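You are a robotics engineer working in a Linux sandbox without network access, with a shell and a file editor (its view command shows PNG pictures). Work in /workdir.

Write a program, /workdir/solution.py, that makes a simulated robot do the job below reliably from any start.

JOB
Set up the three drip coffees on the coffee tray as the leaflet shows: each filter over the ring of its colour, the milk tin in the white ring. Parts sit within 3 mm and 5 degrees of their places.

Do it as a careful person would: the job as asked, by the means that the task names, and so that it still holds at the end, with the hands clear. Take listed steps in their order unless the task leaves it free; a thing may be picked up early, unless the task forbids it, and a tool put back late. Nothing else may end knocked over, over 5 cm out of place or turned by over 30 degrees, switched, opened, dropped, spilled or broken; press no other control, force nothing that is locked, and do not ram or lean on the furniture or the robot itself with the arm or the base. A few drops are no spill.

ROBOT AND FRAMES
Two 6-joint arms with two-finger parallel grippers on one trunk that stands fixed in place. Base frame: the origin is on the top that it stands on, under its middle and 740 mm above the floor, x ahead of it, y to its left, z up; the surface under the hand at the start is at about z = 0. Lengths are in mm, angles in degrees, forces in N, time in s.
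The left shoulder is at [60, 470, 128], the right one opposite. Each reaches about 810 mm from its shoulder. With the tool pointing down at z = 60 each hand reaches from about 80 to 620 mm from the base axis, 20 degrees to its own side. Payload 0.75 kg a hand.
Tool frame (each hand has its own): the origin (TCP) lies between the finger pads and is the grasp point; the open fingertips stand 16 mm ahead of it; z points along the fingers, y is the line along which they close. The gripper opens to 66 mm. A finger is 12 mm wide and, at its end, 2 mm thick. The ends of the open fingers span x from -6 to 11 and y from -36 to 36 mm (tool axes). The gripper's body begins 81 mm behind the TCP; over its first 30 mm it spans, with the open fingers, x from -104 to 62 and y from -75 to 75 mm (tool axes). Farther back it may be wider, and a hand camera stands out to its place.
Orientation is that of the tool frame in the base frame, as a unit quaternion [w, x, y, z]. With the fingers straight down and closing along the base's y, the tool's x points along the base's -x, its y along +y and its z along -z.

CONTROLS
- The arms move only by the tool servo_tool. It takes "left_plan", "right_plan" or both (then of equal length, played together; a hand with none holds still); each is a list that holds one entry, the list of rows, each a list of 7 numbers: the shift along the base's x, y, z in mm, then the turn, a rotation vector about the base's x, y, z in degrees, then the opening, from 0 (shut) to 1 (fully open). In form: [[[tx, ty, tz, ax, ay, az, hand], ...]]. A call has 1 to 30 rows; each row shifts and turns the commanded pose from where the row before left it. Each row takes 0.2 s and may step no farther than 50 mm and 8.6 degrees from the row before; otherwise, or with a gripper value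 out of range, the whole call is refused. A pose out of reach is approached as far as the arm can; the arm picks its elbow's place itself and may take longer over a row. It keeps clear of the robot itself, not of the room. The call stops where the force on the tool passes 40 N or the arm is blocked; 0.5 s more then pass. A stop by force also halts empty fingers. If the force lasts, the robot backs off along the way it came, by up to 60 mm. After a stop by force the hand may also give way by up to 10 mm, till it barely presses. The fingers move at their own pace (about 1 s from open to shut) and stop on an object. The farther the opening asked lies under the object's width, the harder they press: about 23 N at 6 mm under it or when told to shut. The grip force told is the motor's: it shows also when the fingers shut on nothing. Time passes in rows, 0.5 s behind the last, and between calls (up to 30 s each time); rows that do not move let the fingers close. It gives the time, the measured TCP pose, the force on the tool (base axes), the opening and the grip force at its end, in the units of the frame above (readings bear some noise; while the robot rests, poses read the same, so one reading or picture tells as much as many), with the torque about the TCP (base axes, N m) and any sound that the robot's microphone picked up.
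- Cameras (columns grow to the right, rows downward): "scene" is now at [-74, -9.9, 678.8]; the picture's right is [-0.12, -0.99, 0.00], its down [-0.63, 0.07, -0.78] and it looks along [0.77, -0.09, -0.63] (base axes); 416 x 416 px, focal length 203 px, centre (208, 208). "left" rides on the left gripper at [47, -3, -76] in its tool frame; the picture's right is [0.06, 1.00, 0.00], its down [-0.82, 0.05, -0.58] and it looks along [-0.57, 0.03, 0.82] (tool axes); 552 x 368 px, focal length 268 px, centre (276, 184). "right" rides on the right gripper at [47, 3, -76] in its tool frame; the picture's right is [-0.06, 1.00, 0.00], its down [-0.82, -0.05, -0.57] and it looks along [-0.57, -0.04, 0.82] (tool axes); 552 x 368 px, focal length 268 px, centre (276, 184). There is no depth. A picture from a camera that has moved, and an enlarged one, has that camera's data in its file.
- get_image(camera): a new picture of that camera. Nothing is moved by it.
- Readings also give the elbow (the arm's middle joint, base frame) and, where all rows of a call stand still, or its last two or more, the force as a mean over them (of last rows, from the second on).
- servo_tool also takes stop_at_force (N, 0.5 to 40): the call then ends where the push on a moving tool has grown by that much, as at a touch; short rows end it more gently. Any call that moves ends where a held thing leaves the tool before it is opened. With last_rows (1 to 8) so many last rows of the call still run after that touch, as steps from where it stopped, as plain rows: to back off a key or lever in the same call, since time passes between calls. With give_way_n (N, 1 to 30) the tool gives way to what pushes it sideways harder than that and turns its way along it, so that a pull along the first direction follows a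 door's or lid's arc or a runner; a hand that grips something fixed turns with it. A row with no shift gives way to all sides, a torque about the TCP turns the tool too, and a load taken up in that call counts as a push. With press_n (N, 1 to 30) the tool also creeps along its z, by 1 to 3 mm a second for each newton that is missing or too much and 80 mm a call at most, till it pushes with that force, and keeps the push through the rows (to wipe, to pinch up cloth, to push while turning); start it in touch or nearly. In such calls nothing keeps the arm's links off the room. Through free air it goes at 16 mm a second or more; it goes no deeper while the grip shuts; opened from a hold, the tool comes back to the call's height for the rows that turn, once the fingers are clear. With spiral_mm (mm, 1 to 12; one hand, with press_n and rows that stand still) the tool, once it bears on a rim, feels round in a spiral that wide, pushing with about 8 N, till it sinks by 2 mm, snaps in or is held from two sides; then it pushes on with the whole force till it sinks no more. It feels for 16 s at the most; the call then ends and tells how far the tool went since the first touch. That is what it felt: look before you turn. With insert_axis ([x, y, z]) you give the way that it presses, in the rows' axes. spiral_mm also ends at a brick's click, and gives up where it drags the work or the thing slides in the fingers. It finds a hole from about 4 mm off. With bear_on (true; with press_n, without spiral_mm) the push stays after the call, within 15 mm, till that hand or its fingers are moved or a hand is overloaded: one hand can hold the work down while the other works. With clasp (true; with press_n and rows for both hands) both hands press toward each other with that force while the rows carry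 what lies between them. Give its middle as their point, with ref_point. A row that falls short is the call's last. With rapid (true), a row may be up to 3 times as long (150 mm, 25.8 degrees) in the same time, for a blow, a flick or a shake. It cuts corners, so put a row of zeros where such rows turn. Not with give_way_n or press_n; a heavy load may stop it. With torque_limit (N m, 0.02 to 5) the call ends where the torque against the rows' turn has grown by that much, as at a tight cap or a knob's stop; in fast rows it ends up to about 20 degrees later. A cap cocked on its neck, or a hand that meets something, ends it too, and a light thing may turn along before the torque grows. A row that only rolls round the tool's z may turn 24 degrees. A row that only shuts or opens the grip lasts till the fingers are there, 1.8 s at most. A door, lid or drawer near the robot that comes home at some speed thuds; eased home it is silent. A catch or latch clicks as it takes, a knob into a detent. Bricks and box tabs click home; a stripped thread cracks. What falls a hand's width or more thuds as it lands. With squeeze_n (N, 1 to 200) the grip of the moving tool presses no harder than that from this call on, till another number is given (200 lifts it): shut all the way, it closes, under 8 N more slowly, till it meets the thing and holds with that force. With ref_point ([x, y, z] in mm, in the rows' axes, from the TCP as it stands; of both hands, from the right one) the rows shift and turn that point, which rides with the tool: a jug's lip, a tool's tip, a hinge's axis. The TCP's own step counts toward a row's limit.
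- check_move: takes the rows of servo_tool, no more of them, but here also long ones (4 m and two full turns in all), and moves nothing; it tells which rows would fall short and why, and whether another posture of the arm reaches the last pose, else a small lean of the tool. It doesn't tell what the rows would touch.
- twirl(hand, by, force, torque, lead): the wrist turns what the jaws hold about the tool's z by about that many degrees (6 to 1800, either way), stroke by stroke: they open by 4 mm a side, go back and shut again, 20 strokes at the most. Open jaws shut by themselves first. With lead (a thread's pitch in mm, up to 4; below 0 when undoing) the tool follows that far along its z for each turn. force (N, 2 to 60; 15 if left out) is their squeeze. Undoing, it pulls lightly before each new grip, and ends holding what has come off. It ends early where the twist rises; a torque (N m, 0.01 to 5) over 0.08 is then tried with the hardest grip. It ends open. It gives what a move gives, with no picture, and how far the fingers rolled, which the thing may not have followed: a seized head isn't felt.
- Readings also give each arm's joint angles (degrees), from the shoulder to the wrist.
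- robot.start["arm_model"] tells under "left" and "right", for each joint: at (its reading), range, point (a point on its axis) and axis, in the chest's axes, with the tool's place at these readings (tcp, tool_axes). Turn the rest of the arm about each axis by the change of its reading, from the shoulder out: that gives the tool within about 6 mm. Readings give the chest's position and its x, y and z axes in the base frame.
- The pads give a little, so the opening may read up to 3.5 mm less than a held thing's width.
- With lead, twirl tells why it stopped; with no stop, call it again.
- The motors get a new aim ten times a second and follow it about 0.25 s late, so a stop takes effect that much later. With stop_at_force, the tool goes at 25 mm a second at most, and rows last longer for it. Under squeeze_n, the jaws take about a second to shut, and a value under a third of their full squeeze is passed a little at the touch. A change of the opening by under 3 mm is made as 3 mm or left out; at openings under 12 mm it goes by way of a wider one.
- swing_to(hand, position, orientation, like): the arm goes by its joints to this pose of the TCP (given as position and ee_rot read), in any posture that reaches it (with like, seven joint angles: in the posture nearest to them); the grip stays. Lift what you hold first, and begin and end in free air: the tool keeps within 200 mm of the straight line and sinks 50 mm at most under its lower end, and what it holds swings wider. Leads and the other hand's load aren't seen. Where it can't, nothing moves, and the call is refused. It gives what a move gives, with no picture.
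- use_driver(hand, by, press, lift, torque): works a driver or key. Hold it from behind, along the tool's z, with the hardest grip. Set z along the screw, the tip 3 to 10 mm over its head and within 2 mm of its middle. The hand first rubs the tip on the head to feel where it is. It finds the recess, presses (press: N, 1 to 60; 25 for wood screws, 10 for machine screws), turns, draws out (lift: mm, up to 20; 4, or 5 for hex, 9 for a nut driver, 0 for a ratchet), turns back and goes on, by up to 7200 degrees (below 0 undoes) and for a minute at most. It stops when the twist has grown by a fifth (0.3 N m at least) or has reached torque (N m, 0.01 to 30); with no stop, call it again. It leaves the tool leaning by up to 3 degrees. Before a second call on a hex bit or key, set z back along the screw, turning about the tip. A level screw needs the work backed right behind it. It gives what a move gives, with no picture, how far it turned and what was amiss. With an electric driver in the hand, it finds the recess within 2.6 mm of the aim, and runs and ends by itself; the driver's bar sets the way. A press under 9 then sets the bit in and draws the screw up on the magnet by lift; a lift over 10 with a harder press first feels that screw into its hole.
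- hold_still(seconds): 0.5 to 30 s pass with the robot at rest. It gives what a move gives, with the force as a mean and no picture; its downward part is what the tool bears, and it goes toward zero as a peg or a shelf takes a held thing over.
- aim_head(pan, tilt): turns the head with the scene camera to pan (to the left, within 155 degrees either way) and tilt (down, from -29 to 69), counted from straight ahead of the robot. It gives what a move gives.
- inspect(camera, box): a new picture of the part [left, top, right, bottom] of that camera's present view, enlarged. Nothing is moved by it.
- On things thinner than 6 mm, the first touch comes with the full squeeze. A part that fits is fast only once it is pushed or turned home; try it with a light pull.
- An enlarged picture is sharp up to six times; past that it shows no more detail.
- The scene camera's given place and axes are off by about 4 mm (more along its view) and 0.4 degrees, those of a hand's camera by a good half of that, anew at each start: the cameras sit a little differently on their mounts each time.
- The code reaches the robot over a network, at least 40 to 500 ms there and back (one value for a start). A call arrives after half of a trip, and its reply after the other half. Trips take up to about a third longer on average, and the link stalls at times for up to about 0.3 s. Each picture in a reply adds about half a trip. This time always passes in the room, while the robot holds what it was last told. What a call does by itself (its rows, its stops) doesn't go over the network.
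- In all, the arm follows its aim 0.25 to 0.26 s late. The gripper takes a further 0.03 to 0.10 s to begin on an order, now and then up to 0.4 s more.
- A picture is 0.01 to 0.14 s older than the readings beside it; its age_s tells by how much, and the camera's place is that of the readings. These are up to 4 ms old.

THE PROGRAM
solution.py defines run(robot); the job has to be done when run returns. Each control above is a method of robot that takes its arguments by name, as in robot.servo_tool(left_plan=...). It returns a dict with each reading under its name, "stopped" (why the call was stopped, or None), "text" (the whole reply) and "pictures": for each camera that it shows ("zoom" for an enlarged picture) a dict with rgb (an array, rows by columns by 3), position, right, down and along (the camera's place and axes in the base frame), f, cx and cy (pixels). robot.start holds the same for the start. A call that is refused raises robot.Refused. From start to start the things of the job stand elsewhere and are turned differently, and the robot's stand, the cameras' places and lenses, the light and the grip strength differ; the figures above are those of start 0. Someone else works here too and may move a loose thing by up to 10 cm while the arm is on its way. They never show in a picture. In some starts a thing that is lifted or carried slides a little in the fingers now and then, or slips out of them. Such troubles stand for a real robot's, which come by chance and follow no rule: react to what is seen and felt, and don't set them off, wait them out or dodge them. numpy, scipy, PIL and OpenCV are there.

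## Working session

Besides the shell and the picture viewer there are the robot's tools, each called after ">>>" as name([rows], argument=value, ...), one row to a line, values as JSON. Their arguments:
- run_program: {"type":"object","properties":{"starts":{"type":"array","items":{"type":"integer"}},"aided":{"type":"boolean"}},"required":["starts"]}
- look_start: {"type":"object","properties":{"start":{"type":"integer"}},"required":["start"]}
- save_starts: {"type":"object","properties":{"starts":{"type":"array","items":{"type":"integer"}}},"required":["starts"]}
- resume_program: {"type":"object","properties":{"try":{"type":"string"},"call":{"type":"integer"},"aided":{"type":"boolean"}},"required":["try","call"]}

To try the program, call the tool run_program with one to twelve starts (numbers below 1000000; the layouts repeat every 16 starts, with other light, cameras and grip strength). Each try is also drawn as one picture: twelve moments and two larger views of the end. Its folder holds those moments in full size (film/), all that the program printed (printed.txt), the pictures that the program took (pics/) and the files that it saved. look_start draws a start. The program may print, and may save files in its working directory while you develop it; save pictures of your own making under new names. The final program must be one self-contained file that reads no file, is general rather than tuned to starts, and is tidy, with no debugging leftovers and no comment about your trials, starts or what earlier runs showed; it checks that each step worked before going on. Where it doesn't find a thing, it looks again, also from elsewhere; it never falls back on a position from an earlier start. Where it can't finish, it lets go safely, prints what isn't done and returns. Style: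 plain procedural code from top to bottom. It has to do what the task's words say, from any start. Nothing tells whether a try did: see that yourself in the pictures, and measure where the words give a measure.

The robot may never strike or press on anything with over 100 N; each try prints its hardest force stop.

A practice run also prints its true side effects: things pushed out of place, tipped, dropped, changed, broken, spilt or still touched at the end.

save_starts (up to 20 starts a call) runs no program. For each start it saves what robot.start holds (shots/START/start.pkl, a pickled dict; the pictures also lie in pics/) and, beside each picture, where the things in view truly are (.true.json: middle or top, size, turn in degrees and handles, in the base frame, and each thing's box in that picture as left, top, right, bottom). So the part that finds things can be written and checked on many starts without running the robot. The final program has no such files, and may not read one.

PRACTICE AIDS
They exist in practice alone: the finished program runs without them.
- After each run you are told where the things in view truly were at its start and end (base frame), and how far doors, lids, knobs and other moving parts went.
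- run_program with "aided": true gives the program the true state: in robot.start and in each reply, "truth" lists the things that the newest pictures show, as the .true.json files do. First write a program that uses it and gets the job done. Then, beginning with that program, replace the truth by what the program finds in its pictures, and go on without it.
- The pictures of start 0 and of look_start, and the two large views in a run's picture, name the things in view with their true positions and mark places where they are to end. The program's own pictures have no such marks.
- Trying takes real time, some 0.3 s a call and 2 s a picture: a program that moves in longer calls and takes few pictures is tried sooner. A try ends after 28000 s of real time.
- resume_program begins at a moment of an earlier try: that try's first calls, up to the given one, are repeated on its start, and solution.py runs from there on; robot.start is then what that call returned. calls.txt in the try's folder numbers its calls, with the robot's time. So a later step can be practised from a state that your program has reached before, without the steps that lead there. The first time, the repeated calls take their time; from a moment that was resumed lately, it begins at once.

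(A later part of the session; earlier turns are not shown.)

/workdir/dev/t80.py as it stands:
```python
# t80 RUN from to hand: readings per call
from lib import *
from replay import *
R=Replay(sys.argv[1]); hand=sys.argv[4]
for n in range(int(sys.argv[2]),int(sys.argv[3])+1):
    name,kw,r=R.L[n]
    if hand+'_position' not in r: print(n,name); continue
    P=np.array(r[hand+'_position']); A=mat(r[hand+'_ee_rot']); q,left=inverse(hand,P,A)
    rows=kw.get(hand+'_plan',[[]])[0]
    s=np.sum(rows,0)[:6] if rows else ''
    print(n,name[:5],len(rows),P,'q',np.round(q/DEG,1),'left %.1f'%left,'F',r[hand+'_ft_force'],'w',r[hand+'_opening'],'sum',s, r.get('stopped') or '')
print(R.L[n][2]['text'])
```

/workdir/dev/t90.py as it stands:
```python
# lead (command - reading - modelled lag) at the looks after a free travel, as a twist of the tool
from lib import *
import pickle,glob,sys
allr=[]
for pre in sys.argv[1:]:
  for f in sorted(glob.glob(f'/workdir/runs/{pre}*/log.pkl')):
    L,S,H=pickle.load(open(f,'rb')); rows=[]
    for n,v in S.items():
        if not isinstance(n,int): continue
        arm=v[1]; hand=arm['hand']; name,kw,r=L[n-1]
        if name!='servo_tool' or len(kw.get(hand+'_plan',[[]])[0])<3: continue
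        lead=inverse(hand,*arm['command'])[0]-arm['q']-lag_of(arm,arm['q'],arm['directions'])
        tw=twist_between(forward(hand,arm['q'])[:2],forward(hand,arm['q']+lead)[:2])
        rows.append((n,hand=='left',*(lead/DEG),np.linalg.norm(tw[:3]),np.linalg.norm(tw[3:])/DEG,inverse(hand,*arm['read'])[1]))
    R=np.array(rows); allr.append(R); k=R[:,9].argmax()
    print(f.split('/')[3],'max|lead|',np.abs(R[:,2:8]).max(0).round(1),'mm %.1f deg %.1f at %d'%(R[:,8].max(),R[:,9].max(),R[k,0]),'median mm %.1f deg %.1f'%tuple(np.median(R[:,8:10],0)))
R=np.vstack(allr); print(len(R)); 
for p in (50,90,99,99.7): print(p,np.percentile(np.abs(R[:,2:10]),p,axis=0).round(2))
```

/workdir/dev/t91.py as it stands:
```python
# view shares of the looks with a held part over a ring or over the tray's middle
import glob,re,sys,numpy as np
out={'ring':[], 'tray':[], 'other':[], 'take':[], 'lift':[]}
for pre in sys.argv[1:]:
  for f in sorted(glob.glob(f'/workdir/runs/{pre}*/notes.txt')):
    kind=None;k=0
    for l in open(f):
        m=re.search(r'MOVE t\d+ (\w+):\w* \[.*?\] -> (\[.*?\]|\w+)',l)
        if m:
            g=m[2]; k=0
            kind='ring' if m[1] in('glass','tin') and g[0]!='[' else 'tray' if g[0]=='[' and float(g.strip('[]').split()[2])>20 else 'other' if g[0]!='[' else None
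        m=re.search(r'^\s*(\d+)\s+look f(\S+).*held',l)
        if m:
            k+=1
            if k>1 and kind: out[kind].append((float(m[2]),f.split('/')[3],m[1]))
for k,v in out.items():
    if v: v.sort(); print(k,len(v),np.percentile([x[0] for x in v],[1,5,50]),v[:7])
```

```bash
cd /workdir/dev; OMP_NUM_THREADS=1 python t90.py 028 2>&1 | tail -n 16;  OMP_NUM_THREADS=1 python t90.py 030 2>&1 | tail -n 12; sed -n 1,60p ../runs/030_start109/notes.txt | cut -c1-170
```

```text
028_start143 max|lead| [0.2 0.5 1.3 1.3 0.8 1.6] mm 4.0 deg 0.7 at 41 median mm 1.4 deg 0.3
028_start151 max|lead| [0.2 0.6 1.4 0.8 0.9 0.8] mm 5.2 deg 0.6 at 37 median mm 1.5 deg 0.2
028_start152 max|lead| [0.3 0.4 0.8 1.2 0.8 1.5] mm 4.2 deg 0.7 at 98 median mm 1.2 deg 0.3
028_start153 max|lead| [0.2 0.4 1.  2.  0.7 1.9] mm 7.9 deg 0.8 at 146 median mm 1.2 deg 0.2
028_start154 max|lead| [0.2 0.4 1.2 0.6 0.9 0.9] mm 6.1 deg 0.6 at 263 median mm 1.1 deg 0.3
028_start155 max|lead| [0.2 0.4 1.1 0.7 0.8 0.8] mm 7.2 deg 0.7 at 143 median mm 1.1 deg 0.3
028_start156 max|lead| [0.4 0.7 1.1 1.1 0.8 0.9] mm 6.4 deg 1.0 at 36 median mm 1.4 deg 0.3
028_start157 max|lead| [0.3 0.5 1.3 0.9 0.9 1. ] mm 4.2 deg 0.7 at 136 median mm 1.3 deg 0.2
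028_start158 max|lead| [0.2 0.5 1.3 1.1 0.8 1. ] mm 5.9 deg 0.6 at 370 median mm 1.2 deg 0.2
028_start159 max|lead| [0.2 0.4 0.7 0.9 0.7 1.6] mm 4.0 deg 1.0 at 37 median mm 1.1 deg 0.2
028_start160 max|lead| [0.3 0.5 0.9 0.9 0.8 0.8] mm 6.9 deg 0.7 at 167 median mm 1.2 deg 0.2
962
50 [0.05 0.11 0.21 0.12 0.17 0.15 1.29 0.25]
90 [0.13 0.3  0.54 0.39 0.46 0.4  2.8  0.45]
99 [0.22 0.45 1.02 0.83 0.78 0.88 4.89 0.69]
99.7 [0.28 0.52 1.29 1.14 0.83 1.53 6.49 0.83]
030_start109 max|lead| [ 1.3  3.2  5.9 25.4  7.  26.3] mm 7.1 deg 3.8 at 553 median mm 2.1 deg 0.4
030_start110 max|lead| [0.3 0.4 1.2 0.7 0.7 0.7] mm 10.6 deg 0.9 at 188 median mm 1.4 deg 0.3
030_start132 max|lead| [0.3 0.4 0.8 0.5 0.6 0.6] mm 5.3 deg 0.6 at 126 median mm 1.3 deg 0.3
030_start137 max|lead| [0.4 0.6 1.  0.8 0.7 0.7] mm 4.8 deg 0.6 at 144 median mm 1.5 deg 0.2
030_start161 max|lead| [0.2 0.5 0.9 0.8 0.7 0.9] mm 4.4 deg 0.7 at 383 median mm 1.1 deg 0.3
030_start162 max|lead| [0.3 0.6 1.2 1.  0.9 0.8] mm 4.1 deg 0.6 at 288 median mm 1.1 deg 0.3
030_start168 max|lead| [0.7 0.6 1.4 1.  0.9 1.1] mm 5.1 deg 0.7 at 154 median mm 1.6 deg 0.3
623
50 [0.05 0.14 0.22 0.13 0.19 0.13 1.42 0.28]
90 [0.17 0.35 0.6  0.4  0.52 0.45 3.15 0.49]
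99 [0.71 1.52 3.2  5.12 5.12 5.53 5.85 3.55]
99.7 [1.13 2.08 5.19 7.9  5.98 8.35 7.05 3.74]
 15 FOUND 16 least 0.66
 18    look f0.82 d[-2.5 -0.9  2.1] [ 0.3  1.9 -0.6]
 20    look f0.90 d[ 1.2  1.1 -1. ] [0.2 0.  0.1]
 24    look f0.87 d[ 1.6 -3.4  0.4] [-4.  -1.9  3.6]
 26    look f0.87 d[-1.2  0.1  0.7] [0.  0.1 0. ]
 26 MOVE t49 plate:gold [662. -37.   5.] -> [ 586. -256.   13.] right lean 64 take 0 put -16 cost 42
 28    look f0.75 d[ 1.  -0.6 -2.2] [-0.   0.1 -0.1] plate 0.78 [-0.7  0.  -0. ] [-1.3  1.6  0.4]
 33    ease 4 [-0.2 -0.6  0.3] tilt 0.7
 36    look f0.52 d[0.  0.2 0.2] [ 0. -0. -0.] held 0.83 [-0.5  0.3 -0.6] [-0.3 -0.8  0.6] w54.4
 39    look f0.65 d[-3.7  1.8 -1. ] [-0.1  0.6  0.7] held 0.81 [ 0.1  0.1 -0.1] [0.  0.1 0.1] w54.4
 40    ease 1 [-1.7 -0.1  0.2] tilt 0.4
 43    look f0.80 d[ 0.5 -0.1 -0.2] [ 0.2  0.1 -0.1] plate 0.85 [ 0.1  0.4 -0.2] [-0.2 -0.1 -0. ]
 43 MOVE t92 chamber:red [392.  90.   8.] -> [478. -69.  22.] left lean 36 take -84 put 9 cost 19
 47    look f0.51 d[ 0.2  0.8 -1.8] [-0.  -0.1  0. ] chamber 0.78 [-0.3 -0.  -0.1] [ 0.1  0.  -0.1]
 53    ease 5 [-2.3 -0.3 -3.1] tilt 0.9
 56    look f0.25 d[-0. -0.  0.] [ 0.  0. -0.] held 0.74 [-0.3  0.3 -0.2] [ 5.8 -0.3  8.4] w56.2
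 60    look f0.22 d[-0. -0.  0.] [ 0.  0. -0.] held 0.83 [ 1.2 -0.1 -0.7] [-5.5  1.4 -7.5] w56.2
 70    ease 10 [-1.4 -0.5  0.5] tilt 2.2
 73    look f0.52 d[-1.2 -0.5  0.9] [-0.4 -0.1 -0.2] chamber 0.33 [0. 0. 0.] [0. 0. 0.]
 73 DOUBT ring:red [ 425.6 -121.    22. ]
 73 DOUBT ring:white [529.6 -16.9  22. ]
 73 AGAIN chamber:red 0.33>0.67 [1.7 1.4 4.4] [17.7 -3.3  1.3]
 73 RESURVEY
121 MOVE t154 chamber:red [479. -63.  27.] -> [ 550. -418.    8.] right lean 0 take -8 put 2 cost 4
124    look f0.73 d[-0.2 -0.7  0.1] [-0.2 -0.1  0.1] chamber 0.53 [-1.1  0.3  0.2] [-0.1  0.6  0.6]
124 AGAIN chamber:red 0.53>0.53 [0. 0. 0.] [0. 0. 0.]
131    ease 6 [-0.5 -0.2 -1.8] tilt 0.6
134    look f0.85 d[-0.1  0.1  0.2] [ 0.1 -0.  -0. ] held 0.69 [ 0.2  0.9 -0.4] [-1.2  2.7  1.9] w56.0
138    look f0.65 d[ 0.2 -0.5 -0.4] [-0. -0. -0.] held 0.69 [ 0.8 -0.5 -0.4] [0.5 0.7 0.7] w56.0
140    ease 2 [ 0.4  0.7 -0.6] tilt 0.3
143    look f0.89 d[-0.1  0.  -0.3] [-0. -0.  0.] chamber 0.96 [-0.4 -1.2  0.6] [-0.1 -0.1 -1.7]
143 MOVE t216 glass: [601. 283.   8.] -> [406.  86.   8.] left lean 14 take 0 put 0 cost 9
146    look f0.64 d[-0.1  0.  -0.3] [0.1 0.  0. ] glass 0.64 [ 0.1  0.2 -0. ] [-0.  0. -0.]
150    ease 3 [ 0.6 -1.6 -7.5] tilt 2.6
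153    look f0.63 d[-0.1 -0.2 -0. ] [ 0.  0. -0.] held 0.64 [ 2.1  0.8 -1.1] [-0.5  2.2  0.3] w55.6
156    look f0.78 d[ 0.2  0.2 -0.2] [ 0.1 -0.1 -0.1] held 0.70 [ 0.1 -0.  -0. ] [ 0.1  0.2 -0. ] w55.6
186 EASE FAILED 30 [  5.7 -14.2  -3. ] tilt 9.8
189    look f0.77 d[ 0.1 -0.1 -0. ] [ 0. -0. -0.] held 0.67 [11.5  1.4 -9.1] [-1.  11.5  0.5] w55.1
219 EASE FAILED 30 [  6.7 -14.4   0.7] tilt 11.6
222    look f0.79 d[ 0.2  0.4 -0.1] [ 0.  -0.1  0.1] held 0.36 [ 1.1 -0.6 -1.6] [ 0.8  0.5 -0.2] w54.9
252 EASE FAILED 30 [  4.7 -14.1  -0.7] tilt 8.9
253 ASIDE
255    look f0.81 d[-0.1 -0.2  0.1] [-0.1  0.   0. ] held 0.57 [10.   0.4 -9.7] [ 0.  14.4  0.2] w54.7
266 EASE FAILED 11 [  4.5 -19.1   4. ] tilt 5.7
269    look f0.80 d[-0.1 -0.2  0.1] [-0.   0.  -0.1] glass 0.71 [-0.   2.6  0.1] [ 0.1  0.1 -0.1]
269 TROUBLE it doesn't go into its seat
269 RESURVEY
316 MOVE t355 lid:teal [411. 199.   8.] -> [431. -72.  22.] left lean 28 take -8 put 0 cost 15
318    look f0.73 d[-0.1 -0.1 -0.1] [-0.  0.  0.] lid 0.80 [-0.   0.1  0.6] [-0.  -0.1 -0. ]
349    ease 30 [ 0.4 -9.3  4.1] tilt 6.2
352 FORGET lid:teal [410.5 198.9   8.6]
352 TROUBLE the fingers didn't close on it
352 RESURVEY
399 FOUND [('lid:teal', [405.0, 197.0, 23.0], [-0.0, -0.0, 1.0], 0.81)]
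399 MOVE t415 lid:teal [405. 197.   8.] -> [431. -72.  22.] left lean 28 take -8 put 0 cost 15
401    look f0.72 d[ 0.  -0.  -0.1] [-0. -0.  0.] lid 0.80 [-0.1  0.2  0.5] [-0.1 -0.1 -0. ]
414    ease 12 [  1.3 -11.9   7.1] tilt 8.2
417 FORGET lid:teal [405.2 197.7   8.5]
417 TROUBLE the fingers didn't close on it
417 RESURVEY
```

```bash
cd /workdir/dev; OMP_NUM_THREADS=1 python t91.py 023 024 025 026 028 2>&1 | tail -n 30; OMP_NUM_THREADS=1 python t80.py 030_start109 56 76 left | cut -c1-220; grep -h DOUBT ../runs/02[3-8]*/notes.txt | awk '{print $3}' | sort | uniq -c
```

```text
ring 467 [0.4966 0.6    0.73  ] [(0.42, '025_start140', '82'), (0.48, '025_start132', '128'), (0.48, '025_start140', '95'), (0.49, '023_start116', '129'), (0.49, '025_start140', '199'), (0.5, '024_start126', '172'), (0.5, '024_start127', '46')]
tray 70 [0.7569 0.7745 0.86  ] [(0.75, '026_start141', '60'), (0.76, '028_start157', '58'), (0.77, '023_start119', '31'), (0.77, '026_start145', '131'), (0.78, '023_start116', '34'), (0.78, '028_start154', '81'), (0.79, '023_start114', '34')]
other 1346 [0.58 0.64 0.76] [(0.48, '024_start124', '528'), (0.49, '026_start140', '250'), (0.5, '024_start127', '395'), (0.52, '025_start136', '485'), (0.53, '025_start140', '400'), (0.54, '026_start140', '450'), (0.54, '028_start152', '305')]
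56 get_image
57 servo 8 [392.3  84.7 126.5] q [-36.   33.3  67.8 -35.7  84.8 101.2] left 72.4 F [1.7, 0.4, -2.2] w 56.2 sum [-1.7   0.5  44.8  -0.26  0.3  -0.07] 
58 servo 25 [479.5 -76.6 134.8] q [-54.3  49.4  38.    7.8  54.8 -13.9] left 16.5 F [-5.0, 6.7, -1.6] w 56.2 sum [  83.1  -164.1     0.     -4.34   -8.08   88.45] 
59 servo 8 [479.2 -78.1  98.5] q [-54.4  50.   43.8   8.1  48.5 -14.9] left 24.3 F [2.4, -2.2, 3.3] w 56.2 sum [  1.2    3.4  -44.5    0.81   0.63   0.13] 
60 get_image
61 servo 1 [480.2 -78.9  98.3] q [-54.4  49.9  44.3   8.4  47.5 -15.2] left 25.1 F [0.8, -2.2, 5.3] w 56.2 sum [ 0.8  -0.2  -3.8  -0.02 -0.3   0.05] 
62 servo 1 [480.6 -80.7  97.1] q [-54.5  50.   44.6   8.9  46.6 -15.4] left 25.5 F [3.2, -6.5, 7.2] w 56.3 sum [-0.3   0.7  -2.1   0.15  0.03  0.02] 
63 servo 1 [479.3 -80.6  96.5] q [-54.6  49.9  44.9   8.9  46.6 -15.5] left 25.9 F [3.4, -7.5, 8.0] w 56.3 sum [-0.9   1.8  -3.    0.7   0.27  0.17] 
64 servo 1 [477.2 -79.2  95.3] q [-54.8  49.7  45.3   9.7  47.  -15.9] left 26.6 F [-0.9, -1.2, 7.0] w 56.3 sum [-0.2   1.3  -2.3   0.38 -0.06  0.19] 
65 servo 1 [477.7 -80.7  93.5] q [-55.   49.7  46.   10.6  45.8 -16.3] left 27.6 F [4.1, -6.5, 8.3] w 56.0 sum [ 0.6   0.   -2.2  -0.06 -0.62  0.17] 
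66 servo 1 [476.7 -80.3  93.1] q [-55.1  49.2  47.   10.9  45.  -16.6] left 29.2 F [4.2, -8.1, 8.4] w 56.0 sum [-0.3   1.5  -2.8   0.48  0.    0.36] 
67 servo 1 [476.7 -80.3  93. ] q [-55.2  49.2  47.2  11.6  44.8 -17.6] left 29.6 F [3.2, -7.6, 9.5] w 55.8 sum [ 0.4   0.7  -1.1  -0.1  -0.34  0.27] 
68 servo 1 [476.4 -80.6  92.6] q [-55.4  49.2  47.2  12.2  44.8 -17.9] left 29.6 F [3.9, -8.4, 9.6] w 56.0 sum [ 0.1   0.9  -1.5   0.32 -0.21  0.13] 
69 servo 1 [476.2 -79.6  91.6] q [-55.4  49.2  47.4  12.6  44.9 -18.4] left 29.9 F [3.6, -8.5, 8.5] w 56.0 sum [-0.2   1.4  -1.7   0.52 -0.07  0.22] 
70 servo 1 [475.2 -79.   90.5] q [-55.5  48.8  48.4  13.   44.2 -18.6] left 31.6 F [4.1, -8.1, 9.6] w 55.8 sum [ 0.5  -0.1  -0.4  -0.01 -0.28 -0.06] 
71 servo 2 [476.  -79.3  90.7] q [-55.5  48.9  48.4  13.4  44.  -18.8] left 31.6 F [0.7, -1.3, 0.7] w 65.7 sum [0. 0. 0. 0. 0. 0.] 
72 servo 9 [453.1 -59.  128.8] q [-56.1  37.2  64.   15.1  36.5 -20.7] left 63.2 F [4.2, -5.9, 0.6] w 65.7 sum [-30.7    9.3   71.4   -3.33  -2.4   -1.52] 
73 get_image
74 servo 28 [305.9 430.4 297.7] q [ -9.1 -22.6  99.3   0.   98.3  -9.4] left 170.5 F [0.2, -1.2, -2.7] w 65.7 sum [-144.2   492.    149.3    13.09   37.1    43.79] 
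75 servo 3 [305.2 430.2 298. ] q [ -9.2 -22.6  99.3  -0.   98.4  -9.6] left 170.3 F [-0.8, 1.7, -1.3] w 65.7 sum [ 0.3  -1.5  -3.9   0.11  0.71 -0.14] 
76 get_image
taken
      3 lid:red
```

```bash
cd /workdir; sed -n 1,175p src/e_survey.py
```

```text
# ---------------------------------------------------------------- finding things

COLOURS, COLOURED = ("teal", "gold", "red"), ("plate", "chamber", "lid")
HUES = {"red": 0, "gold": 45, "teal": 182}
# Circles (radius, height) on the faces that show a part's colour.
PAINTED = {"plate": [(34, 8), (14, 0)], "chamber": [(28.4, 52)], "lid": [(21, 12), (14, 0)],
           "ring": [(28.7, 12)], "disc": [(14, 3), (14, 0)], "tin": [(14, 52)], "glass": [(27, 45)]}
BLUE_PRINT, RED_PRINT = ([(25, z) for z in heights] for heights in (range(30, 37), range(16, 23)))
COUNT = {"tin": 1, "glass": 3, "plate": 3, "chamber": 3, "disc": 3, "lid": 3}
FOOT = 24.0
# How far from upright a dropped part may come to rest, propped up or fallen over, in degrees.
TIPPED = {"glass": (22, 87), "tin": (22, 90), "plate": (22, 44, 148, 170),
          "chamber": (22, 46, 71, 90), "disc": (22, 122), "lid": (22, 139)}
MAT_FROM, MAT_TO, MAT_TOP = np.array([-139.5, -399]), np.array([178.5, 399]), 8.0
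TRAY_HALF, TRAY_TOP, RING_OFFSET = 102.5, 22.0, 52.0
WORK_AREA = np.array([[270.0, -600], [720, 430]])
SCAN_STEP = 2.0
TABLE_AREA = np.array([[-120.0, -630], [700, 620]])


def stitched(whole, tiles):
    """Enlarged pictures of one view as one picture, each as bright as the whole view."""
    f = tiles[0]["f"]
    corner = np.min([[-tile["cx"], -tile["cy"]] for tile in tiles], 0)
    size = np.max([tile["rgb"].shape[1::-1] - np.array([tile["cx"], tile["cy"]])
                   for tile in tiles], 0) - corner
    size = tuple(int(side) for side in size)
    total, weights = 0, 1e-6
    for tile in tiles:
        height, width = tile["rgb"].shape[:2]
        scale = f / whole["f"]
        left, top = np.rint([whole["cx"] - tile["cx"] / scale, whole["cy"] - tile["cy"] / scale])
        crop = whole["rgb"][int(top):int(top + height / scale), int(left):int(left + width / scale)]
        levels = np.linspace(5, 95, 5)
        toned = np.interp(tile["rgb"], np.r_[0, np.percentile(tile["rgb"], levels), 256],
                          np.r_[0, np.percentile(crop, levels), 256]).astype(np.float32)
        rows, columns = np.arange(height), np.arange(width)
        feather = np.outer(np.minimum(rows, rows[::-1]) + 0.1,
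                           np.minimum(columns, columns[::-1]) + 0.1).astype(np.float32)
        shift = np.c_[np.eye(2), -np.array([tile["cx"], tile["cy"]]) - corner]
        weight = cv2.warpAffine(feather, shift, size)[..., None]
        total = total + weight * cv2.warpAffine(toned, shift, size, borderMode=cv2.BORDER_REPLICATE)
        weights = weights + weight
    return dict(tiles[0], rgb=np.uint8(np.minimum(total / weights + 0.5, 255)),
                cx=-corner[0], cy=-corner[1])


def head_tiles(robot, world, corners, side):
    """Enlarged pictures from the head that hold all the given points, each so many pixels wide."""
    pixels = project(world["head"], corners)
    low, high = pixels.min(0), pixels.max(0)
    counts = np.ceil((high - low) / (side - 2)).astype(int)
    stride = np.minimum(side - 2, (high - low - side).clip(0) / np.maximum(counts - 1, 1))
    last = np.array(world["head"]["rgb"].shape[1::-1]) - side
    tiles = []
    for cell in np.ndindex(*counts):
        first = (low + high - side) / 2 + stride * (np.array(cell) - (counts - 1) / 2)
        left, top = (int(v) for v in np.clip(first, 0, last))
        reply = robot.inspect(camera="scene", box=[left, top, left + side, top + side])
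        tiles.append(reply["pictures"]["zoom"])
    return tiles


def head_view(world, picture):
    return dict(view_of(picture), p=world["head"]["p"], R=world["head"]["R"])


def box_corners(low, high):
    return np.array(list(itertools.product(*zip(low, high))), float)


def tints_of(view, part, parts):
    """How strongly the part's painted face shows each of the colours."""
    tones = tones_on(view, part, parts, PAINTED[part["kind"]])
    if len(tones) < 3:
        return dict.fromkeys(HUES, 0)
    hue, saturation, _ = cv2.cvtColor(tones[None], cv2.COLOR_RGB2HSV)[0].T
    apart = {colour: (hue - middle + 180) % 360 - 180 for colour, middle in HUES.items()}
    return {colour: np.percentile(saturation * np.exp(-(apart[colour] / 30) ** 2), 60)
            for colour in HUES}


def read_label(view, tin, parts):
    """Turns a tin end for end if its label shows the red print over the blue."""
    bands = [tones_on(view, tin, parts, circles) for circles in (BLUE_PRINT, RED_PRINT)]
    if min(len(tones) for tones in bands) > 20:
        upper, lower = (np.mean(np.log((tones[:, 2] + 20) / (tones[:, 0] + 20))) for tones in bands)
        if upper < lower - 0.01:
            shift_body(tin, np.r_[0, 0, 0, np.pi * tin["R"][:, 0]], middle_of(tin))


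def paint_of(view, part, parts):
    """The part's colour, or None if it is grey or clear."""
    tints = tints_of(view, part, parts)
    colour = max(tints, key=tints.get)
    return colour if tints[colour] > 0.3 else None


def beyond_mat(mat, places):
    """For each place (x, y), the way to it from the nearest point of the mat."""
    local = (places - mat["p"][:2]) @ mat["R"][:2, :2]
    return (local - np.clip(local, MAT_FROM, MAT_TO)) @ mat["R"][:2, :2].T


def depth_in_mat(mat, place):
    """How far inside the mat's edge a place lies; less than zero outside."""
    local = (place[:2] - mat["p"][:2]) @ mat["R"][:2, :2]
    return min((local - MAT_FROM).min(), (MAT_TO - local).min())


def on_tray(world, places):
    """For each place (x, y), whether it is on the tray, and whether a foot there is on a ring."""
    local = np.abs((places - world["tray"]["p"][:2]) @ world["tray"]["R"][:2, :2])
    from_ring = np.linalg.norm(local - RING_OFFSET, axis=1)
    on = local.max(1) < TRAY_HALF
    return on, on & (from_ring > 4) & (from_ring < RADIUS["ring"] + FOOT)


def resting(world, places):
    """How an upright part rests at each place: on the tray, the mat, its edge or the table."""
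    beyond = beyond_mat(world["mat"], places)
    gap = np.linalg.norm(beyond, axis=1)
    tilt = np.where((gap > 0) & (gap < FOOT), np.arcsin(MAT_TOP / (FOOT + gap)), 0)
    on, on_ring = on_tray(world, places)
    height = np.where(on, TRAY_TOP + 8 * on_ring, np.where(gap > 0, FOOT * np.sin(tilt), MAT_TOP))
    hinge = unit(np.c_[-beyond[:, 1], beyond[:, 0], np.zeros(len(gap))])
    return np.c_[places, height], turn(hinge * tilt[:, None])


def lying_offset(kind, axes):
    """The place of a fallen part with these axes, from the point on the ground under its middle."""
    lowest = (np.array(SHAPES[kind]["solid"]) @ [-np.linalg.norm(axes[:2, 2]), axes[2, 2]]).min()
    return np.r_[-axes[:2, 2] * HEIGHT[kind] / 2, -lowest]


def lying(world, kind, tilt, heading, places):
    """How a fallen part lies with its middle at each place and its top toward the heading."""
    axes = about_z(heading) @ about_y(tilt)
    return resting(world, places)[0] + lying_offset(kind, axes), np.tile(axes, (len(places), 1, 1))


def anywhere(points):
    return np.full(len(points), 0.5)


def changed_at(world, points):
    """For each point, from 0 to 1, whether the head sees something new there."""
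    last = np.array(world["changed"].shape[::-1]) - 1
    column, row = np.rint(project(world["head"], points)).astype(int).clip(0, last).T
    return world["changed"][row, column]


def scan(view, kind, area, poses_at, parts, likely=anywhere):
    """How well a part's outline fits at the likely places of a grid over the area."""
    xs, ys = (np.arange(low, high, SCAN_STEP) for low, high in zip(*area))
    grid = np.stack(np.meshgrid(xs, ys, indexing="ij"), -1)
    chosen = np.max([likely(np.insert(grid.reshape(-1, 2), 2, height, 1))
                     for height in (25, max(25, HEIGHT[kind]))], 0).reshape(grid.shape[:2]) > 0.1
    scores = np.zeros(grid.shape[:2], np.float32)
    for i, j in itertools.product(range(0, len(xs), 35), range(0, len(ys), 35)):
        block = np.s_[i:i + 35, j:j + 35]
        if not chosen[block].any():
            continue
        positions, rotations = poses_at(grid[block][chosen[block]])
        sample = new_part(kind, None, positions.mean(0), rotations[len(rotations) // 2])
        points, tangents = outline(sample, view["p"], 2 * SCAN_STEP)
        seen = ~hidden_by_parts(points, view["p"], [sample] + parts)
        if seen.sum() < 10:
            continue
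        _, normals = pixels_and_normals(view, points[seen], tangents[seen])
        local = (points[seen] - sample["p"]) @ sample["R"]
        pixels = project(view, local @ rotations.transpose(0, 2, 1) + positions[:, None])
        scores[block][chosen[block]] = edge_score(view, pixels, normals, 1.5)
    return grid, scores
```

```bash
cd /workdir; sed -n 175,401p src/e_survey.py
```

```text
def guesses(view, world, kind, area, ways, parts, likely):
    """The part at the places where it fits best, each in the best of the ways that it may rest."""
    grids, scores = zip(*[scan(view, kind, area, way, parts, likely) for way in ways])
    choice, scores = np.argmax(scores, 0), np.max(scores, 0)
    cells = np.argwhere((scores == cv2.dilate(scores, np.ones((11, 11)))) & (scores > 0))
    cells = cells[np.argsort(-scores[tuple(cells.T)])[:40]]
    poses = [ways[choice[i, j]](grids[0][i, j][None]) for i, j in cells]
    found = [new_part(kind, None, position[0], rotation[0]) for position, rotation in poses]
    if "leaflet" in world:
        found = [part for part in found if (world["leaflet"] @ np.r_[middle_of(part), 1] >= 0).any()]
    return [part for part in found
            if not any(claims_same_place(view, part, other) for other in parts)][:14]


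def rests_level(world, part):
    """Whether the part is about upright, and away from the edges that it could lean on."""
    depth = depth_in_mat(world["mat"], part["p"])
    on_ring = on_tray(world, part["p"][None, :2])[1][0]
    off_tray = np.abs((part["p"] - world["tray"]["p"]) @ world["tray"]["R"])[:2].max() - TRAY_HALF
    return (tilt_of(part) < 4 * DEG and not on_ring and not -FOOT - 3 < depth < 4
            and not -4 < off_tray < RADIUS[part["kind"]])


def freedom(world, part):
    """The unknown for a part at rest: it keeps its height and stays level where it must."""
    if rests_level(world, part):
        return loose([part], [5, 5, 0.2], [0.1, 0.1, 3], part["p"])
    return loose([part], [5, 5, 1.5], [4, 4, 3], part["p"])


def tilts_and_shifts(part, shifts, degrees, tilts):
    """Twists on a grid: shifts along the base's axes, and tilts of the part's own axis."""
    axes = [(np.r_[way, 0, 0, 0] * step, count) for way, (step, count) in zip(np.eye(3), shifts)]
    axes += [(np.r_[0, 0, 0, hinge] * degrees * DEG, tilts) for hinge in part["R"].T[:2]]
    return twist_grid(*axes)


def borrowed(view, part, parts):
    """The share of a find's outline that runs along the outlines of the known parts."""
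    pixels, normals = pixels_and_normals(view, *visible_outline(view, part, parts))
    taken = np.zeros(len(pixels), bool)
    ray = unit(middle_of(part) - view["p"])
    for other in parts:
        if np.linalg.norm(np.cross(ray, middle_of(other) - view["p"])) < 110:
            theirs, across = pixels_and_normals(view, *visible_outline(view, other, parts))
            apart = pixels[:, None] - theirs
            taken |= ((np.linalg.norm(apart, axis=2) < 4) & (np.abs(np.sum(apart * across, 2)) < 1.5)
                      & (np.abs(normals @ across.T) > 0.92)).any(1)
    return taken @ even_weights(normals) if taken.any() else 0


def settle(view, world, part, parts):
    """Fits a part that was roughly found. Returns the share of its outline on edges of its own."""
    if not rests_level(world, part):
        points, tangents = visible_outline(view, part, parts)
        if len(points) > 10:
            pivot = points.mean(0)
            twists = tilts_and_shifts(part, [(1.5, 2)] * 2, 3, 4)
            shift_body(part, best_twist(view, points, tangents, twists, pivot)[0], pivot)
    share, count = fit([(view, part)], [freedom(world, part)], parts, (4, 3, 2, 1.5))[0]
    return (share - borrowed(view, part, parts)) * min(1, count / 40)


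def turn_handles(view, part, parts):
    """Turns a chamber about its axis till its black handles lie where the picture shows them."""
    part["handles"] = False
    angles = np.arange(0, 180, 2) * DEG
    knob = np.array([[side * out, across, HANDLE_HEIGHT + up] for side in (1, -1)
                     for out in (31, 35, 39) for across, up in ((0, 5), (4, 2), (-4, 2), (0, -2))])
    points = np.vstack([knob @ (part["R"] @ about_z(angle)).T + part["p"] for angle in angles])
    pixels = project(view, points)
    seen = (inside(view, pixels, 1) & ~hidden_by_parts(points, view["p"], [part] + parts)
            & ~hidden_by_robot(view, points))
    if seen.mean() < 0.3:
        return
    column, row = np.rint(pixels[seen]).astype(int).T
    tones = view["tones"][row, column]
    light = np.percentile(tones.max(1), 70)
    black = np.exp(-(np.ptp(tones, axis=1) / (0.12 * light)) ** 2 - (tones.max(1) / (0.6 * light)) ** 2)
    votes = np.zeros(len(points))
    votes[seen] = black - 0.15
    votes = votes.reshape(len(angles), -1).sum(1)
    votes = sum(np.roll(votes, shift) for shift in range(-3, 4))
    part["R"], part["handles"] = part["R"] @ about_z(angles[votes.argmax()]), True


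def reaches_into(part, other):
    """Whether a part goes well into the body of a glass, a tin or a chamber."""
    x, y, z = ((skin_in_place(part) - other["p"]) @ other["R"]).T
    within = (np.hypot(x, y) < FOOT - 4) & (z > 5) & (z < HEIGHT[other["kind"]] - 5)
    return HEIGHT[other["kind"]] > 40 and within.sum() > 2


def claims_same_place(view, part, other):
    """Whether two finds overlap in the room, or show as one thing in the picture."""
    apart = np.linalg.norm((middle_of(part) - middle_of(other))[:2])
    if max(tilt_of(part), tilt_of(other)) > 20 * DEG:
        return apart < 28 or apart < 80 and (reaches_into(part, other) or reaches_into(other, part))
    tops = [each["p"] + each["R"][:, 2] * SHAPES[each["kind"]]["rims"][0][1] for each in (part, other)]
    rays = unit(np.array(tops) - view["p"])
    return apart < 40 or np.linalg.norm(rays[0] - rays[1]) * np.linalg.norm(tops[0] - view["p"]) < 14


def standing(world, but=None):
    return [part for part in world["parts"] + list(world["rings"].values()) if part is not but]


def missing_parts(world):
    """The parts whose places aren't known, each as (kind, colour)."""
    wanted = [(kind, colour) for kind, count in COUNT.items()
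              for colour in (COLOURS if kind in COLOURED else [None] * count)]
    for part in world["parts"]:
        wanted.remove((part["kind"], part["colour"]))
    return wanted


def rate_find(view, world, part, parts, likely):
    """Fits a find, and gives it its colour and its "share", which tells how far to trust it."""
    part["share"] = settle(view, world, part, parts)
    part["share"] += 0.3 * (likely(skin_in_place(part)).mean() - 0.5)
    part["share"] -= 0.15 * sum(np.linalg.norm(middle_of(part) - middle_of(other)) < 15
                                for other in world["lost"] if other["kind"] == part["kind"])
    part["colour"] = paint_of(view, part, parts)
    if (part["kind"], part["colour"]) == ("glass", "teal") or (
            part["kind"] not in COLOURED and part["colour"] and is_fallen(part)):
        part["colour"], part["share"] = None, 0.8 * part["share"]


def find_parts(view, world, area, likely=anywhere, tipped_too=False, least=0.42):
    """Looks for the missing parts in an area. Adds those that fit to the world, and returns them."""
    wanted, known, found, candidates = missing_parts(world), standing(world), [], []
    for kind in sorted({kind for kind, _ in wanted}):
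        candidates += guesses(view, world, kind, area, [partial(resting, world)], known, likely)
        for tilt in TIPPED[kind] * tipped_too:
            for headings in np.arange(0, 360, 10 if 45 < tilt < 145 else 30).reshape(-1, 12):
                ways = [partial(lying, world, kind, tilt * DEG, angle * DEG) for angle in headings]
                candidates += guesses(view, world, kind, area, ways, known, likely)[:8]
    stale = candidates
    while wanted and candidates:
        for part in stale:
            rate_find(view, world, part, known + found, likely)
        fitting = [part for part in candidates if (part["kind"], part["colour"]) in wanted]
        best = max(fitting, key=lambda part: part["share"], default=None)
        if best is None or best["share"] < least:
            break
        found.append(best)
        wanted.remove((best["kind"], best["colour"]))
        candidates = [part for part in candidates if not claims_same_place(view, part, best)
                      and any(part["kind"] == kind for kind, _ in wanted)]
        stale = [part for part in candidates if np.linalg.norm(part["p"] - best["p"]) < 130]
    world["parts"] += found
    for part in found:
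        if part["kind"] == "chamber":
            turn_handles(view, part, standing(world, part))
        if part["kind"] == "tin" and is_fallen(part):
            read_label(view, part, standing(world, part))
    return found


def level_at(height):
    return lambda places: (np.c_[places, np.full(len(places), height)],
                           np.tile(np.eye(3), (len(places), 1, 1)))


def find_rings(view, parts):
    """The tray's four rings by colour, and the tray's middle and axes; None if unclear."""
    grid, scores = scan(view, "ring", [[330, -330], [660, 280]], level_at(TRAY_TOP), parts)
    corners = box_corners([-RING_OFFSET] * 2, [RING_OFFSET] * 2)
    best = (-np.inf,)
    for yaw in np.arange(-45, 45, 1.5) * DEG:
        offsets = corners @ about_z(yaw)[:2, :2].T / SCAN_STEP
        total = sum(cv2.warpAffine(scores, np.c_[np.eye(2), -offset[::-1]], scores.shape[::-1])
                    for offset in offsets)
        best = max(best, (total.max(), yaw, total.argmax()))
    tray = new_part("tray", None, [*grid.reshape(-1, 2)[best[2]], TRAY_TOP], about_z(best[1]))
    rings = [new_part("ring", None, tray["p"] + tray["R"][:, :2] @ corner) for corner in corners]
    body = loose(rings + [tray], [5, 5, 0.1], [0.05, 0.05, 3], tray["p"])
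    support = fit([(view, ring) for ring in rings], [body], parts, (5, 4, 3, 2))
    if np.mean([share for share, _ in support]) < 0.35:
        return None
    tints = [tints_of(view, ring, parts) for ring in rings]
    colours = max(itertools.permutations(COLOURS + ("white",)),
                  key=lambda order: sum(tint.get(colour, 0) for tint, colour in zip(tints, order)))
    for ring, colour in zip(rings, colours):
        ring["colour"] = colour
    return dict(zip(colours, rings)), tray


def find_mat(view, tray):
    """The mat, which lies under the tray."""
    mat = new_part("mat", None, [*tray["p"][:2], MAT_TOP], tray["R"])
    corners = np.c_[box_corners(MAT_FROM, MAT_TO), np.zeros(4)]
    mat["lines"] = corners[[[0, 1], [1, 3], [3, 2], [2, 0]]]
    steps = np.diag([1, 1, 0, 0, 0, 0.25 * DEG])
    twists = twist_grid((steps[0], 8), (steps[1], 8), (steps[5], 8))
    twist, _ = best_twist(view, *visible_outline(view, mat, []), twists, mat["p"], 1.5)
    shift_body(mat, twist, mat["p"])
    return mat


def find_leaflet(whole):
    """The leaflet's stand as a block, found by the outline of its foot."""
    foot = new_part("stand", None, [200, -30, 0])
    corners = np.c_[box_corners([-95, -210], [95, 210]), np.zeros(4)]
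    foot["lines"] = corners[[[0, 1], [1, 3], [3, 2], [2, 0]]]
    steps = np.diag([3, 3, 0, 0, 0, 1.5 * DEG])
    twists = twist_grid((steps[0], 12), (steps[1], 55), (steps[5], 8))
    twist, _ = best_twist(whole, *visible_outline(whole, foot, []), twists, foot["p"])
    shift_body(foot, twist, foot["p"])
    wedge = slab((0, -100, 99, -215, 215), (272, -75, -45, -215, 215))
    return placed_planes(planes_of(wedge), foot["p"], foot["R"])


def refine_head(view, world, with_mat):
    """Corrects the head camera's height and tilt, by the things that lie level."""
    fixed = list(world["rings"].values()) + [world["mat"]] * with_mat
    unknowns = [loose([view], [0.1, 0.1, 6], [0.5, 0.5, 0.01], world["tray"]["p"]),
                loose(list(world["rings"].values()) + [world["tray"]], [5, 5, 0.05],
                      [0.02, 0.02, 2], world["tray"]["p"]),
                loose([world["mat"]], [5, 5, 0.05], [0.02, 0.02, 2], world["mat"]["p"])]
    unknowns += [freedom(world, part) for part in world["parts"]]
    fit([(view, part) for part in fixed + world["parts"]], unknowns, world["parts"],
        (5, 4, 3, 2, 2, 1.5, 1.5))
    world["head"].update(p=view["p"], R=view["R"])
```

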